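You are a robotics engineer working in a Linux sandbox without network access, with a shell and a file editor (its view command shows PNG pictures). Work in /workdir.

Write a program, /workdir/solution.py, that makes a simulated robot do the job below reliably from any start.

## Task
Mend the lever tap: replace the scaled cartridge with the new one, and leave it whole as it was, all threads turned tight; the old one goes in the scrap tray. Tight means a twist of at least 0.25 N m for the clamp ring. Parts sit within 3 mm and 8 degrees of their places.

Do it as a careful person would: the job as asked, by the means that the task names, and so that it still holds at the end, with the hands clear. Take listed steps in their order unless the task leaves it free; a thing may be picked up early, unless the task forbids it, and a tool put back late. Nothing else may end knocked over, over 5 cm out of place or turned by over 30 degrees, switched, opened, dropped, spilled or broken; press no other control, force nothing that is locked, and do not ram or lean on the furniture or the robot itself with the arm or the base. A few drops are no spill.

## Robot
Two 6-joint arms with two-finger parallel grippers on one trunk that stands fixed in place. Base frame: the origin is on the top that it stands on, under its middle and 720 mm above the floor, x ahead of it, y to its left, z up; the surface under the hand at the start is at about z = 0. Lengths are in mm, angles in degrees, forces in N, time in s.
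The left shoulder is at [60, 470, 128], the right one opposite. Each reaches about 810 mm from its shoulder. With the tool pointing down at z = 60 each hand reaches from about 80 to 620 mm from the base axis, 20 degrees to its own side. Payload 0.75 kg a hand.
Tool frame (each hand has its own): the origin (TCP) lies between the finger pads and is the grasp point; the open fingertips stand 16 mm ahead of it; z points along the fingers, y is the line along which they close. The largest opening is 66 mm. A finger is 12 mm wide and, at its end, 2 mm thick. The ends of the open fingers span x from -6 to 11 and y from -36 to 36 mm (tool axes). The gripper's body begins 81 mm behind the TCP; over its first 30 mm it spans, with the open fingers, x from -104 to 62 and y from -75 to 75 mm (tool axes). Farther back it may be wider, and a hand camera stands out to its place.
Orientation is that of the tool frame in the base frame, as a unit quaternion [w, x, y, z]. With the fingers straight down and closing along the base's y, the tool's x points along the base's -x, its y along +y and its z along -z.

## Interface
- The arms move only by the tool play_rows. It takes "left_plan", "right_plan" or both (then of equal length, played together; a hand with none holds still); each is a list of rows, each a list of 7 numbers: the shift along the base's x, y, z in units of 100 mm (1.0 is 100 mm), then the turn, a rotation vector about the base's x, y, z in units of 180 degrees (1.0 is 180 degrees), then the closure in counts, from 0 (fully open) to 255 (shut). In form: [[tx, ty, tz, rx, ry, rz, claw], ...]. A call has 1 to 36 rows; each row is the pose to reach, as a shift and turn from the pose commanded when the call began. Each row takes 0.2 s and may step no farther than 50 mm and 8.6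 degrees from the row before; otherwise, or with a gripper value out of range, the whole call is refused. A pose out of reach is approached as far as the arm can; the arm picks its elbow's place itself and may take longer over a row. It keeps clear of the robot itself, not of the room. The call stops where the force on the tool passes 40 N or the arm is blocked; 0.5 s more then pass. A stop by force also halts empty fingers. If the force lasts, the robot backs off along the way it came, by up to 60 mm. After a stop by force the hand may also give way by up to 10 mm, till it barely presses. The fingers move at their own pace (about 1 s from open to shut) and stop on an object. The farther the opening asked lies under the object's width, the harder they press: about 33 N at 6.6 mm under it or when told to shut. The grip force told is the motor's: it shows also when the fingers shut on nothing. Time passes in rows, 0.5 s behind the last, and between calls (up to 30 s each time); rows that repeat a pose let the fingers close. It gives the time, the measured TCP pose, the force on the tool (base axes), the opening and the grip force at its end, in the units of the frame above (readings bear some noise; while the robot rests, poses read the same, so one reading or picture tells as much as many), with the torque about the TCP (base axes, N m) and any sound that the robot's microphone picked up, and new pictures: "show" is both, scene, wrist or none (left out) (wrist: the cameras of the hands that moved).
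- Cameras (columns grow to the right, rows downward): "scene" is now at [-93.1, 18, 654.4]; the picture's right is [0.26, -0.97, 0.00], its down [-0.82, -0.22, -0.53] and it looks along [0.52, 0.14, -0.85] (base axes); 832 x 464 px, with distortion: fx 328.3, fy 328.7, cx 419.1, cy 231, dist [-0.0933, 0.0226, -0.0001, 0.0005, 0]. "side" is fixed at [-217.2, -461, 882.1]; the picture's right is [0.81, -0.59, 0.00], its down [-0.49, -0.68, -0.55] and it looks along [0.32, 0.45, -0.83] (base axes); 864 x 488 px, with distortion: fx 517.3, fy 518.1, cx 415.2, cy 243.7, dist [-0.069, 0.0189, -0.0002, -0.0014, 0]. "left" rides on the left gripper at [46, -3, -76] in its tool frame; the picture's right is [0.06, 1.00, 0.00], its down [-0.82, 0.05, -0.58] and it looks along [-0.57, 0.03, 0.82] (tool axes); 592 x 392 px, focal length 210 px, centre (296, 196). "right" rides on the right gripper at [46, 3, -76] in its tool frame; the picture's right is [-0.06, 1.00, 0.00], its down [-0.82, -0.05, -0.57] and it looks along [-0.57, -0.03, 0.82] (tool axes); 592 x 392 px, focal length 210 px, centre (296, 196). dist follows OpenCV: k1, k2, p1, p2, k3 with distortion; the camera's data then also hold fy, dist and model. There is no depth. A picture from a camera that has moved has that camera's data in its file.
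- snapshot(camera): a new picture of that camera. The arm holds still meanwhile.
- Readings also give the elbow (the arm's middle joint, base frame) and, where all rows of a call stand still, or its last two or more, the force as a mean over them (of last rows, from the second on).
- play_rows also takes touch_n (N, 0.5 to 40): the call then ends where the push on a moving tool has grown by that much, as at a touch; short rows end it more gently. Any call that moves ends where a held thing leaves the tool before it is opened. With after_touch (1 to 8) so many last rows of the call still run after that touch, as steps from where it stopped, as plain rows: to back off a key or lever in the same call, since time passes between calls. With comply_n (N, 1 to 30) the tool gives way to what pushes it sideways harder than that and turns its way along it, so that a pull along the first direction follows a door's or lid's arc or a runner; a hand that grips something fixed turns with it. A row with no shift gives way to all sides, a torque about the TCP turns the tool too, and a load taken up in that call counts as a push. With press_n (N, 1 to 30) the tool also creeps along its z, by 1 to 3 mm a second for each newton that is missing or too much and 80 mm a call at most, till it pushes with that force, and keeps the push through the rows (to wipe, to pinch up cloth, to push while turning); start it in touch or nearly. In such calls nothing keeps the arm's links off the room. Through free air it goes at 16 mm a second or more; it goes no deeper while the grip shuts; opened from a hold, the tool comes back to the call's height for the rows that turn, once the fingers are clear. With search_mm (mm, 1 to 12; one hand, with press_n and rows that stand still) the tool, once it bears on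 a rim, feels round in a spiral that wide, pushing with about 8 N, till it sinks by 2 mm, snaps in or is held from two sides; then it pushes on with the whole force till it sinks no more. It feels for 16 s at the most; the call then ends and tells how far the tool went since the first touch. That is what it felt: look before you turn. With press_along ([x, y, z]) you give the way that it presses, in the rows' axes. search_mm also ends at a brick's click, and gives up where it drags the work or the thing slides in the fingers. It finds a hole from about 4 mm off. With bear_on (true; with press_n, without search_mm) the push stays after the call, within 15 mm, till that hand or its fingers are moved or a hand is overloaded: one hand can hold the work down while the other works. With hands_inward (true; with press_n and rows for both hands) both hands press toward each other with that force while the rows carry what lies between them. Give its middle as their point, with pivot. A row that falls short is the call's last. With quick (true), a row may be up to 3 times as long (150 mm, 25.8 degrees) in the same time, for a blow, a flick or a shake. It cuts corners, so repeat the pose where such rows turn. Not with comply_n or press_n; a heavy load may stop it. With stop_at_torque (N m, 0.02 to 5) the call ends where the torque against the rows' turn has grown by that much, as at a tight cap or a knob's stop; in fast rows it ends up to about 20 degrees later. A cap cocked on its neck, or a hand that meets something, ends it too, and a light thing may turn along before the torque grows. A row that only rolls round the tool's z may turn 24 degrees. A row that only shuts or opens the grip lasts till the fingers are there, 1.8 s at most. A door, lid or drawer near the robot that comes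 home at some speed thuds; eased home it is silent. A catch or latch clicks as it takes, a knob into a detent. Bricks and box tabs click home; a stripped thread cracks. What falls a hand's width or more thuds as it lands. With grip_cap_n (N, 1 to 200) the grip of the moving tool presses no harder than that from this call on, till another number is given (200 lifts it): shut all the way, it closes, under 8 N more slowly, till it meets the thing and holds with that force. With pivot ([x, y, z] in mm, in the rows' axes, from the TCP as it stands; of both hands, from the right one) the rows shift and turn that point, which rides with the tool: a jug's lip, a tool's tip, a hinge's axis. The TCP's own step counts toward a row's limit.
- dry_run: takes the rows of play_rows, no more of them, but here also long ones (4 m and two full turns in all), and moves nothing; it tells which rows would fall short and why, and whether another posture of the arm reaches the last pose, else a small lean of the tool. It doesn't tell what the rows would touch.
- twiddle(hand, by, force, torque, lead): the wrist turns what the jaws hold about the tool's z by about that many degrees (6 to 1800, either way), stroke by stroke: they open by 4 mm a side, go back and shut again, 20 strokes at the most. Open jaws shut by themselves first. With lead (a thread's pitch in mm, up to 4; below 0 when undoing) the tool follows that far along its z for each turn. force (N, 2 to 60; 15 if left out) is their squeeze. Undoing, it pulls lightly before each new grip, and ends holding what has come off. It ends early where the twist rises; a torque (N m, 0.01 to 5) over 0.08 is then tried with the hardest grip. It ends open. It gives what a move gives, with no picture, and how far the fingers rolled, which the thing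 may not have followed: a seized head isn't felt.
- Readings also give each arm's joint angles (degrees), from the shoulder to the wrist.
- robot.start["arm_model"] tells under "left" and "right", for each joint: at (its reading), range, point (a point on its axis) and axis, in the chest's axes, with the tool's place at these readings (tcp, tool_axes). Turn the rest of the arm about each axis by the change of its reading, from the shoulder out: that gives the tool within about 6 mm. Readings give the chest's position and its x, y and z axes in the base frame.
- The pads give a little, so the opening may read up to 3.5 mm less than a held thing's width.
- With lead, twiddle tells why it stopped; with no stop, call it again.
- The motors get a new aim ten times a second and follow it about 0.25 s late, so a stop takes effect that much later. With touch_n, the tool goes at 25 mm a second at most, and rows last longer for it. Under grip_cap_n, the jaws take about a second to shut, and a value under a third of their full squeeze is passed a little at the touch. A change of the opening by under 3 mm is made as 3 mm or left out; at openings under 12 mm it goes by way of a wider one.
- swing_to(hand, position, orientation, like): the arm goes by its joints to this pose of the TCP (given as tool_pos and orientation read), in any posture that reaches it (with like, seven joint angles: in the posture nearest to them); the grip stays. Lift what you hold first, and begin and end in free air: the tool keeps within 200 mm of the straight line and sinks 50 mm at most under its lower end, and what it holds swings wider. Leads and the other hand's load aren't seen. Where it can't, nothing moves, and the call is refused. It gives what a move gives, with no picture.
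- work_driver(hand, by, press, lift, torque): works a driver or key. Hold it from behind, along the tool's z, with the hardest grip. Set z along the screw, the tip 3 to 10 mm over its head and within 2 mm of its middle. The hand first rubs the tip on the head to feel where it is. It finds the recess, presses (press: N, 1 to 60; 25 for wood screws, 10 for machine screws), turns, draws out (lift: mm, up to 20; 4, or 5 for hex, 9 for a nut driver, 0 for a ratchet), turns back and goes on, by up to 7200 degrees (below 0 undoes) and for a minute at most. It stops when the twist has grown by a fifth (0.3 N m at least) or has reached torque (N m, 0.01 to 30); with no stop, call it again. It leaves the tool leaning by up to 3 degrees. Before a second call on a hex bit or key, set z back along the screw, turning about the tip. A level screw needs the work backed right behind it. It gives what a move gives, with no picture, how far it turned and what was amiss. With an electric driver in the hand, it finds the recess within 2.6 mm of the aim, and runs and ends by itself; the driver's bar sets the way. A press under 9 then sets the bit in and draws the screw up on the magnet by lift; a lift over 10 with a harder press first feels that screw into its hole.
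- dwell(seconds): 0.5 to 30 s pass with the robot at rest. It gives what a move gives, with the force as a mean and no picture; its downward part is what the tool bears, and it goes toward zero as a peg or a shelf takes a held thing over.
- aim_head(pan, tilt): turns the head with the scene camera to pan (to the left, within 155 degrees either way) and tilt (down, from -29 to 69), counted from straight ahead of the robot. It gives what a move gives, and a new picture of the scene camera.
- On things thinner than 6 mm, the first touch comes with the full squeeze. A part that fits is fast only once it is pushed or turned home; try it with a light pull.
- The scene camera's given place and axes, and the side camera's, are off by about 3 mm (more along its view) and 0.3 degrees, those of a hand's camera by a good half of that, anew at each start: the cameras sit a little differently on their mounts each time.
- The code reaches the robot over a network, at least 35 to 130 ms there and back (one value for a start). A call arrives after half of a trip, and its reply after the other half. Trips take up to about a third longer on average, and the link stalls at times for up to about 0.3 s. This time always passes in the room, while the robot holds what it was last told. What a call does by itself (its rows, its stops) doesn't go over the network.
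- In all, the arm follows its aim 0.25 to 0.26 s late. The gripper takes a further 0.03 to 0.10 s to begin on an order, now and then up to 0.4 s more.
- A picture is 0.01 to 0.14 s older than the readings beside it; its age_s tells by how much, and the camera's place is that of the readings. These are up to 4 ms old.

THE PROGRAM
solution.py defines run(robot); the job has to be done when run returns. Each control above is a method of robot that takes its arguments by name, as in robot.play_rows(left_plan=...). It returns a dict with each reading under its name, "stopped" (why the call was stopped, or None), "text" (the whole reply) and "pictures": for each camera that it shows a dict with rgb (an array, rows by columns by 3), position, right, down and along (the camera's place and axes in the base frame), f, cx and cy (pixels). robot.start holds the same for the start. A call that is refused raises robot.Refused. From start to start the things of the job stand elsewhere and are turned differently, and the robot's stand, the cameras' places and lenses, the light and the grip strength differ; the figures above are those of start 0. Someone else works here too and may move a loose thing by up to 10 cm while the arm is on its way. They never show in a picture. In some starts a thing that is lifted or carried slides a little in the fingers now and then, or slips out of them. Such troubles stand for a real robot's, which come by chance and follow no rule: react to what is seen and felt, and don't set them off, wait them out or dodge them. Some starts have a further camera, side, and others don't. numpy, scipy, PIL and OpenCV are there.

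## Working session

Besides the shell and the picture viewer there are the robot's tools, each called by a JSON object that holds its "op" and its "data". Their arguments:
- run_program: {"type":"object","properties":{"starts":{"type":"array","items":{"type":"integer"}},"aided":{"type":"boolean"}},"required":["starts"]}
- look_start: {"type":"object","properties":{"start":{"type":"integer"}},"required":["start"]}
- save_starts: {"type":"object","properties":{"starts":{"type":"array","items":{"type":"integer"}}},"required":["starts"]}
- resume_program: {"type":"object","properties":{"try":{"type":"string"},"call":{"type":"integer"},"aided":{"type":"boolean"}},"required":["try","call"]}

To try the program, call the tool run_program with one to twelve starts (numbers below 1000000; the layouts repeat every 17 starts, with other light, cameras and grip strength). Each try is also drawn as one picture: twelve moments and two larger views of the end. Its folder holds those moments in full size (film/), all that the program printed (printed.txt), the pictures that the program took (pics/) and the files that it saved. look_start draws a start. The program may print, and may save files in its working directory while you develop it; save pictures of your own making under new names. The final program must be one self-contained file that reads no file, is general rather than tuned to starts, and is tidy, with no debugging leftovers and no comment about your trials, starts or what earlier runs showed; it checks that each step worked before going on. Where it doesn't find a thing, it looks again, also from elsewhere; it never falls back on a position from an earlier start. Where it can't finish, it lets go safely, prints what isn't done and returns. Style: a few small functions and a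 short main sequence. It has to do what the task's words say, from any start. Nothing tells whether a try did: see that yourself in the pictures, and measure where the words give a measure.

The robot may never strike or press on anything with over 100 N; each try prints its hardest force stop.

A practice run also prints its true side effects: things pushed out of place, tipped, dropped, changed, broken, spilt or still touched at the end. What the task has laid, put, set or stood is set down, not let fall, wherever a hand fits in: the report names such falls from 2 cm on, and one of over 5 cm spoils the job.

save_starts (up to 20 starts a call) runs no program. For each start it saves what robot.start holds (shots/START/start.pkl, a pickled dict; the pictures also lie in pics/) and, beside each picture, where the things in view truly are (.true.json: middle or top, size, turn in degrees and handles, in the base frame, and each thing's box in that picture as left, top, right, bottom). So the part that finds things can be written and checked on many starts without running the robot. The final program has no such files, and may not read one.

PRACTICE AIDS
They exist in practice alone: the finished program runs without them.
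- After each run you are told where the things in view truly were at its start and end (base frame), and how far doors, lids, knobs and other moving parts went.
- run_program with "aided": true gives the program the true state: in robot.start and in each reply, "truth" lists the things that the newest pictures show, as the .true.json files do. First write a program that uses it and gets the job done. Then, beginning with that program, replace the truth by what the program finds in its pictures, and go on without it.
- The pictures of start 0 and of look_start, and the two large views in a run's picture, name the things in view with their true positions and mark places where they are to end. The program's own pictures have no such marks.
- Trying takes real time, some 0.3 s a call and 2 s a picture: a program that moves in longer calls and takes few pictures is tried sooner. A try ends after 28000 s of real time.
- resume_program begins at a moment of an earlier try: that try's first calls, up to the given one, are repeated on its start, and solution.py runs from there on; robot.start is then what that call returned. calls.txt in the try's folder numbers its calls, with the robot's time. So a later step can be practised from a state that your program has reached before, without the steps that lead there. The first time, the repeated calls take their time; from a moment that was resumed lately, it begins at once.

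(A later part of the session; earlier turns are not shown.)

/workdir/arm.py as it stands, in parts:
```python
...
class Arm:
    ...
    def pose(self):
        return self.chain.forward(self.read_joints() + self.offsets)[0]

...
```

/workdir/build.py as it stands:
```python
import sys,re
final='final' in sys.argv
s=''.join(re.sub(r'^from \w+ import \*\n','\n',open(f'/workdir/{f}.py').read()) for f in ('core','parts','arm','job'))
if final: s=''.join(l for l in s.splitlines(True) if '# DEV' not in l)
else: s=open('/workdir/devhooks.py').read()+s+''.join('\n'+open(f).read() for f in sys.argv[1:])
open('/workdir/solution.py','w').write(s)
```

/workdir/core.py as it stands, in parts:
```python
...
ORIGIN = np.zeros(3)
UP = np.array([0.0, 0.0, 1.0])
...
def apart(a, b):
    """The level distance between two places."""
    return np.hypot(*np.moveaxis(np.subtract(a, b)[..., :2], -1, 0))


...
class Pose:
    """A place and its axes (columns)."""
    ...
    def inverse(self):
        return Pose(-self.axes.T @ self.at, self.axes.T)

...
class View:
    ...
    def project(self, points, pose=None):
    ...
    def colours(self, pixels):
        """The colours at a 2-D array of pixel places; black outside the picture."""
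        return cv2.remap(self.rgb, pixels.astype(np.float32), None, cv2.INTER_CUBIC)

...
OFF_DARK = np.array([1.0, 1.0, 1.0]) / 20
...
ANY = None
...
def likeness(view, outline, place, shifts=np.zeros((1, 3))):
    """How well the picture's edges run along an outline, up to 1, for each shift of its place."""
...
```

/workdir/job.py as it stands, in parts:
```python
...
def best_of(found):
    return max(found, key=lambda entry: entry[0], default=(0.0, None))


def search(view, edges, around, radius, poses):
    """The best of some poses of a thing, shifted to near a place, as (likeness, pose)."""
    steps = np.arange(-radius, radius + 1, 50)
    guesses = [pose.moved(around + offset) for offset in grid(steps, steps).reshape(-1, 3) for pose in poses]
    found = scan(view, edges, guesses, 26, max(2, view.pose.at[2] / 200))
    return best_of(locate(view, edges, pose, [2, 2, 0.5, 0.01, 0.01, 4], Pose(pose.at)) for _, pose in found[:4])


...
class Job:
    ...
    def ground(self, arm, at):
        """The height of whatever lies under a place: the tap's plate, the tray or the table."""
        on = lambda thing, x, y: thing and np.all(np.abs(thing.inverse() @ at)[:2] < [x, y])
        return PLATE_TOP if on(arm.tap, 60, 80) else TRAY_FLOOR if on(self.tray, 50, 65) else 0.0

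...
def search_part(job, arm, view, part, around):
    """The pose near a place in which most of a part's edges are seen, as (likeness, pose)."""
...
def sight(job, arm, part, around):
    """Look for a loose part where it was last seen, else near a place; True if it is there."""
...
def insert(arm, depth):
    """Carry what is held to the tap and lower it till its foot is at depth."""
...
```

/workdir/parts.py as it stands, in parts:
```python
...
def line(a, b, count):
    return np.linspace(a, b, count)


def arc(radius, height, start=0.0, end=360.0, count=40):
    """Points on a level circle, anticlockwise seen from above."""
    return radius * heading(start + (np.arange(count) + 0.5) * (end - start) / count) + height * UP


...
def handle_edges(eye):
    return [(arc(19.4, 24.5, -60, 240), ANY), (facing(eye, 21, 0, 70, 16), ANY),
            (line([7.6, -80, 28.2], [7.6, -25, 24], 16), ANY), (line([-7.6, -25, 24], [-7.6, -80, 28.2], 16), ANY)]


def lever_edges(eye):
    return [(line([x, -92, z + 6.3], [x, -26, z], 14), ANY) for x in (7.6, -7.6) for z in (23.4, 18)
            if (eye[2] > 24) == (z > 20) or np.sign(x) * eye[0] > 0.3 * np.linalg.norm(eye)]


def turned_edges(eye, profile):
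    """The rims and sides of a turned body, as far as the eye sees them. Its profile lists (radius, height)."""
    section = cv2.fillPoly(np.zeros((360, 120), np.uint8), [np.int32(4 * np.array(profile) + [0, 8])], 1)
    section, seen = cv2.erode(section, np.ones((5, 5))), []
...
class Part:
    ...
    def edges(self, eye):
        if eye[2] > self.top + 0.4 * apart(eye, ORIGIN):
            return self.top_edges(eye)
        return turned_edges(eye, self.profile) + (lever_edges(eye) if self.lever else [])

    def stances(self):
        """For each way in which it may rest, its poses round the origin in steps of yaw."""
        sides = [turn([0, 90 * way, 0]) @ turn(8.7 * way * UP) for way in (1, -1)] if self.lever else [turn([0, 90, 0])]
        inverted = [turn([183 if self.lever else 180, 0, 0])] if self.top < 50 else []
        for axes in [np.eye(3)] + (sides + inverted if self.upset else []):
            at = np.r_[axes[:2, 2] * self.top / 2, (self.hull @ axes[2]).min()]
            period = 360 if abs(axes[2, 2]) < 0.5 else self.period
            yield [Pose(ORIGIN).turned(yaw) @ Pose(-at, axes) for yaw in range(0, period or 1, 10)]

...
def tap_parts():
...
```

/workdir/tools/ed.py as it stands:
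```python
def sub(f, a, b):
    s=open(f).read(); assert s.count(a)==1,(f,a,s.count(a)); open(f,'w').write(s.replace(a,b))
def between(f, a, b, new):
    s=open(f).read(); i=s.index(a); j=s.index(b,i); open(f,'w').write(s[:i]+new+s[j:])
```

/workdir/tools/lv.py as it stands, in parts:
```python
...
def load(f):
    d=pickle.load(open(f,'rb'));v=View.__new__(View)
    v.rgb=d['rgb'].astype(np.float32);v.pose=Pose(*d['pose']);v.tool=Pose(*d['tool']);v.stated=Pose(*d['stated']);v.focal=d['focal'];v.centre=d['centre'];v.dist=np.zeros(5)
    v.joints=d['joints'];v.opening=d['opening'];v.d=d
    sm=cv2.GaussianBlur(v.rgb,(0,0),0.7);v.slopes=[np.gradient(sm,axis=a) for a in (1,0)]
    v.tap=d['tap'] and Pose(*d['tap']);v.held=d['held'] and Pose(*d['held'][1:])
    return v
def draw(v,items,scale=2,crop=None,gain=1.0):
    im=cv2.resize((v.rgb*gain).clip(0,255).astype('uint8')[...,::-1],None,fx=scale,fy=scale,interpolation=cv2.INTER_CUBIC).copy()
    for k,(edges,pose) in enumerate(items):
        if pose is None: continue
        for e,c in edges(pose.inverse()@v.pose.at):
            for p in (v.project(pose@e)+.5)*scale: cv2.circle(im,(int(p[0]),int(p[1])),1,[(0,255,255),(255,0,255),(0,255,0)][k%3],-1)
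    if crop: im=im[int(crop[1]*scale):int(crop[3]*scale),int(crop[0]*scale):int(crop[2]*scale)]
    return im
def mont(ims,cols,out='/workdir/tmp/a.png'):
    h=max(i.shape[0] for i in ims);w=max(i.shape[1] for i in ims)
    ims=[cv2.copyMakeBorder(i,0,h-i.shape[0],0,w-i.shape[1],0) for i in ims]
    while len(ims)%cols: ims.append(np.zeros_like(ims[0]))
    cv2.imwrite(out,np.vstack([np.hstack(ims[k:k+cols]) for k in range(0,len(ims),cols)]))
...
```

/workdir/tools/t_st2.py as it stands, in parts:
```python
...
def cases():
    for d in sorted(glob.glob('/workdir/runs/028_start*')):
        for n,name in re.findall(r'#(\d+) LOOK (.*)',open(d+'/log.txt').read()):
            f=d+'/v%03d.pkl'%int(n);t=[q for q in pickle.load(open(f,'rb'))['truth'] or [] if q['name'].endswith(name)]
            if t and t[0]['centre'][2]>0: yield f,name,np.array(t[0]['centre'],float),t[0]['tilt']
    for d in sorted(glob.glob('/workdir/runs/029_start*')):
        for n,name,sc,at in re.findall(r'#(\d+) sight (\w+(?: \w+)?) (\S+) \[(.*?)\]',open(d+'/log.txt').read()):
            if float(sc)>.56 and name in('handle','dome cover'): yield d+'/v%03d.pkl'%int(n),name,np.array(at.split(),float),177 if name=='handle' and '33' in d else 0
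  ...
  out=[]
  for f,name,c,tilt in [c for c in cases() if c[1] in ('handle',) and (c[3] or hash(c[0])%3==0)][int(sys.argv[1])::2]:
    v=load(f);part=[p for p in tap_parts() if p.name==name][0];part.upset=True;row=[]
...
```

```bash
cd /workdir && python3 - <<'E'
import sys; sys.path.insert(0,'tools')
from ed import *
between('job.py','def search_part(','def sight(','''def search_part(job, arm, view, part, around):
    """The best of the poses in which a part may rest near a place, as (likeness, pose)."""
    levels = {job.ground(arm, around + offset) for offset in (ORIGIN, *arc(50, 0, count=8))}
    found = [(level, *search(view, part.edges, np.r_[around[:2], level], 50, poses))
             for level in levels for poses in part.stances()]
    return best_of((score, pose) for level, score, pose in found
                   if pose and job.ground(arm, pose @ part.spine[0]) == level)


''')
E
python3 build.py; cd tools; cat > q.py <<'E'
from lv import *
import glob,re
from t_st2 import cases
ims=[]
for f,name,c,tilt in cases():
    if name!='handle' or not tilt: continue
    v=load(f);px=v.project(c).astype(int).clip([80,70],[510,320])
    im=draw(v,[],2,(px[0]-80,px[1]-70,px[0]+80,px[1]+70));cv2.putText(im,'%s %s t%d'%(f.split('start')[1],'',tilt),(2,12),0,.45,(255,255,255));ims.append(im)
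print(len(ims));mont(ims,5)
E
python3 q.py
```

```text
20
```

View /workdir/tmp/a.png

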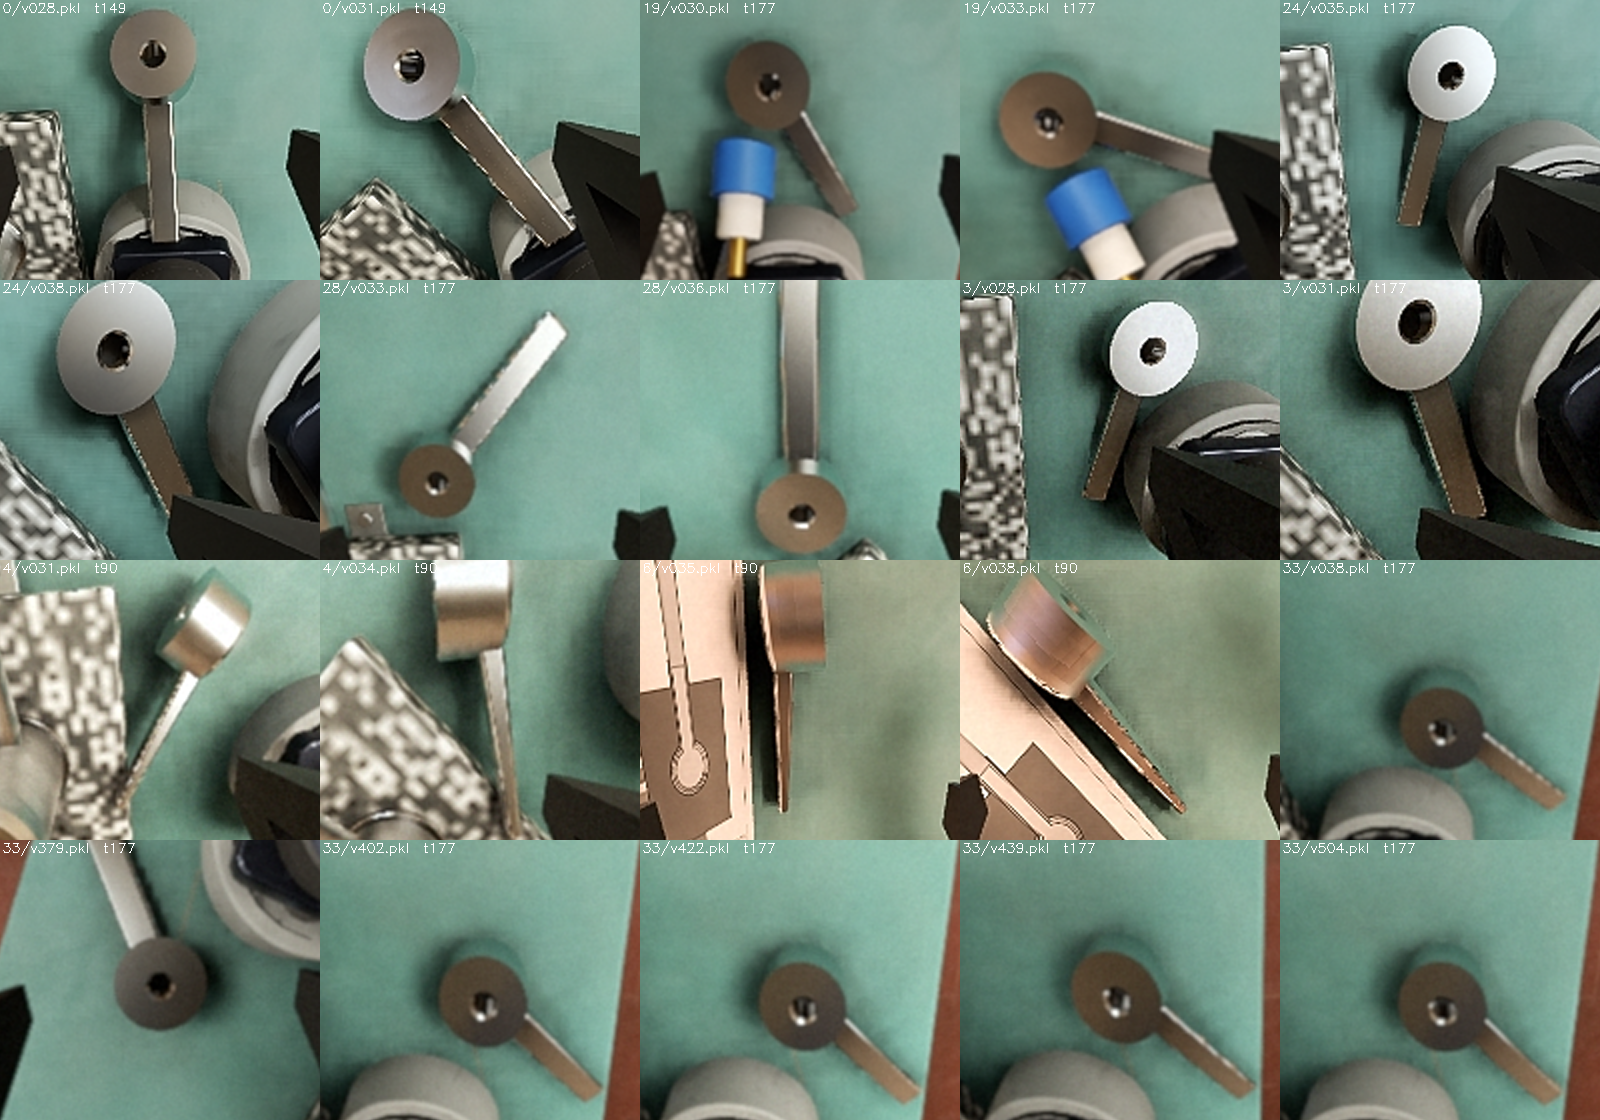

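```bash
cd /workdir && python3 - <<'E'
import sys; sys.path.insert(0,'tools')
from ed import *
sub('parts.py','''def lever_edges(eye):
    return [(line([x, -92, z + 6.3], [x, -26, z], 14), ANY) for x in (7.6, -7.6) for z in (23.4, 18)
            if (eye[2] > 24) == (z > 20) or np.sign(x) * eye[0] > 0.3 * np.linalg.norm(eye)]
''','''def lever_edges(eye):
    return [(line([x, -92, z + 6.3], [x, -26, z], 18), ANY) for x in (7.6, -7.6) for z in (23.4, 18)
            if (eye[2] > 24) == (z > 20) or np.sign(x) * eye[0] > 0.6 * np.linalg.norm(eye)]


def socket_edges(eye):
    return [(arc(21, 0, count=30), ANY), (arc(6.4, 0, count=30)[::-1], OFF_DARK)] + lever_edges(eye)
''')
sub('parts.py','''            return self.top_edges(eye)
''','''            return self.top_edges(eye)
        if self.lever and eye[2] < -apart(eye, ORIGIN):
            return socket_edges(eye)
''')
E
python3 build.py; cd tools; sed -i 's/hash(c\[0\])%3==0/sum(map(ord,c[0]))%3==0/' t_st2.py; (python3 t_st2.py 0 > ../tmp/o0 & python3 t_st2.py 1 > ../tmp/o1; wait); cat ../tmp/o0 ../tmp/o1 | sort -k2 -n
```

```text
handle 0 028_start26/v031.pkl z169 0.66 0.64 z+1 n88 | 0.39 0.38 z+0 n164 | 0.45 0.44 z+0 n129 | 0.52 0.52 z-1 n96
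handle 0 028_start26/v034.pkl z125 0.77 0.76 z+0 n88 | 0.44 0.42 z-0 n130 | 0.48 0.48 z-0 n163 | 0.53 0.52 z-1 n96
handle 0 029_start25/v031.pkl z63 0.59 0.60 z-1 n88 | 0.29 0.29 z+0 n163 | 0.31 0.32 z-0 n126 | 0.42 0.47 z-5 n96
handle 0 029_start42/v359.pkl z128 0.64 0.64 z+1 n88 | 0.41 0.39 z-1 n157 | 0.47 0.45 z+0 n157 | 0.47 0.47 z-1 n96
handle 0 029_start45/v035.pkl z61 0.57 0.59 z-0 n88 | 0.29 0.30 z-0 n127 | 0.30 0.30 z-1 n124 | 0.36 0.37 z-0 n96
handle 0 029_start45/v398.pkl z63 0.60 0.65 z-3 n88 | 0.38 0.38 z-2 n110 | 0.41 0.42 z-1 n145 | 0.28 0.30 z+2 n96
handle 0 029_start45/v404.pkl z124 0.62 0.61 z+1 n88 | 0.30 0.28 z-0 n131 | 0.29 0.29 z+0 n163 | 0.30 0.30 z-1 n96
handle 0 029_start46/v136.pkl z173 0.66 0.66 z+1 n88 | 0.44 0.44 z-0 n133 | 0.36 0.38 z+1 n144 | 0.51 0.52 z-1 n96
handle 0 029_start46/v193.pkl z170 0.69 0.69 z+1 n88 | 0.43 0.43 z-0 n133 | 0.38 0.39 z+0 n137 | 0.47 0.49 z-1 n96
handle 0 029_start48/v026.pkl z63 0.65 0.66 z-1 n88 | 0.33 0.33 z+0 n126 | 0.38 0.36 z-1 n157 | 0.44 0.43 z+1 n96
handle 90 028_start4/v031.pkl z171 0.44 0.45 z-1 n88 | 0.47 0.47 z+0 n163 | 0.38 0.38 z+0 n133 | 0.38 0.38 z+0 n96
handle 90 028_start4/v034.pkl z125 0.47 0.48 z-0 n88 | 0.52 0.53 z-0 n163 | 0.41 0.38 z-1 n128 | 0.37 0.37 z+1 n96
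handle 90 028_start6/v035.pkl z169 0.43 0.43 z-1 n88 | 0.60 0.60 z+0 n163 | 0.65 0.65 z+2 n130 | 0.43 0.43 z-0 n96
handle 90 028_start6/v038.pkl z124 0.51 0.47 z-0 n88 | 0.43 0.41 z+0 n146 | 0.51 0.51 z+2 n162 | 0.41 0.43 z+1 n96
handle 149 028_start0/v028.pkl z169 0.62 0.62 z-1 n88 | 0.43 0.43 z-0 n134 | 0.38 0.37 z-0 n142 | 0.74 0.74 z+0 n96
handle 149 028_start0/v031.pkl z126 0.66 0.64 z+3 n88 | 0.39 0.36 z-0 n132 | 0.34 0.34 z-1 n162 | 0.64 0.63 z+1 n96
handle 177 028_start19/v030.pkl z171 0.59 0.62 z+1 n88 | 0.44 0.44 z-0 n133 | 0.50 0.50 z-0 n164 | 0.48 0.48 z-0 n96
handle 177 028_start19/v033.pkl z126 0.53 0.54 z+1 n88 | 0.42 0.43 z-1 n132 | 0.39 0.39 z+0 n162 | 0.54 0.54 z-1 n96
handle 177 028_start24/v035.pkl z170 0.61 0.61 z+0 n88 | 0.34 0.34 z+0 n163 | 0.40 0.40 z+1 n140 | 0.88 0.88 z+1 n96
handle 177 028_start24/v038.pkl z124 0.49 0.49 z+0 n88 | 0.37 0.35 z+0 n128 | 0.47 0.47 z+1 n163 | 0.70 0.70 z-0 n96
handle 177 028_start28/v033.pkl z173 0.64 0.63 z+1 n88 | 0.36 0.36 z+1 n141 | 0.40 0.40 z-0 n164 | 0.63 0.64 z-2 n96
handle 177 028_start28/v036.pkl z123 0.56 0.55 z+1 n88 | 0.42 0.43 z+1 n128 | 0.45 0.46 z-1 n127 | 0.66 0.67 z-1 n96
handle 177 028_start3/v028.pkl z170 0.59 0.58 z-1 n88 | 0.34 0.34 z-0 n130 | 0.35 0.35 z+0 n145 | 0.90 0.90 z+1 n96
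handle 177 028_start3/v031.pkl z122 0.45 0.46 z-1 n88 | 0.32 0.33 z+1 n88 | 0.38 0.36 z+0 n129 | 0.90 0.90 z+0 n96
handle 177 029_start33/v038.pkl z168 0.56 0.58 z+1 n88 | 0.33 0.29 z+0 n146 | 0.32 0.32 z+0 n161 | 0.42 0.43 z-2 n96
handle 177 029_start33/v379.pkl z127 0.60 0.68 z+2 n88 | 0.44 0.44 z+0 n131 | 0.42 0.42 z-1 n129 | 0.47 0.47 z-1 n96
handle 177 029_start33/v402.pkl z171 0.62 0.62 z+0 n88 | 0.29 0.29 z+0 n88 | 0.34 0.34 z-0 n161 | 0.50 0.50 z-2 n96
handle 177 029_start33/v422.pkl z171 0.60 0.60 z+1 n88 | 0.33 0.31 z+2 n146 | 0.34 0.34 z-0 n162 | 0.48 0.49 z-2 n96
handle 177 029_start33/v439.pkl z170 0.62 0.62 z+1 n88 | 0.40 0.31 z-0 n148 | 0.33 0.33 z-0 n161 | 0.47 0.48 z-2 n96
handle 177 029_start33/v504.pkl z169 0.60 0.60 z-0 n88 | 0.31 0.32 z+0 n129 | 0.33 0.33 z+0 n162 | 0.45 0.45 z-2 n96
```

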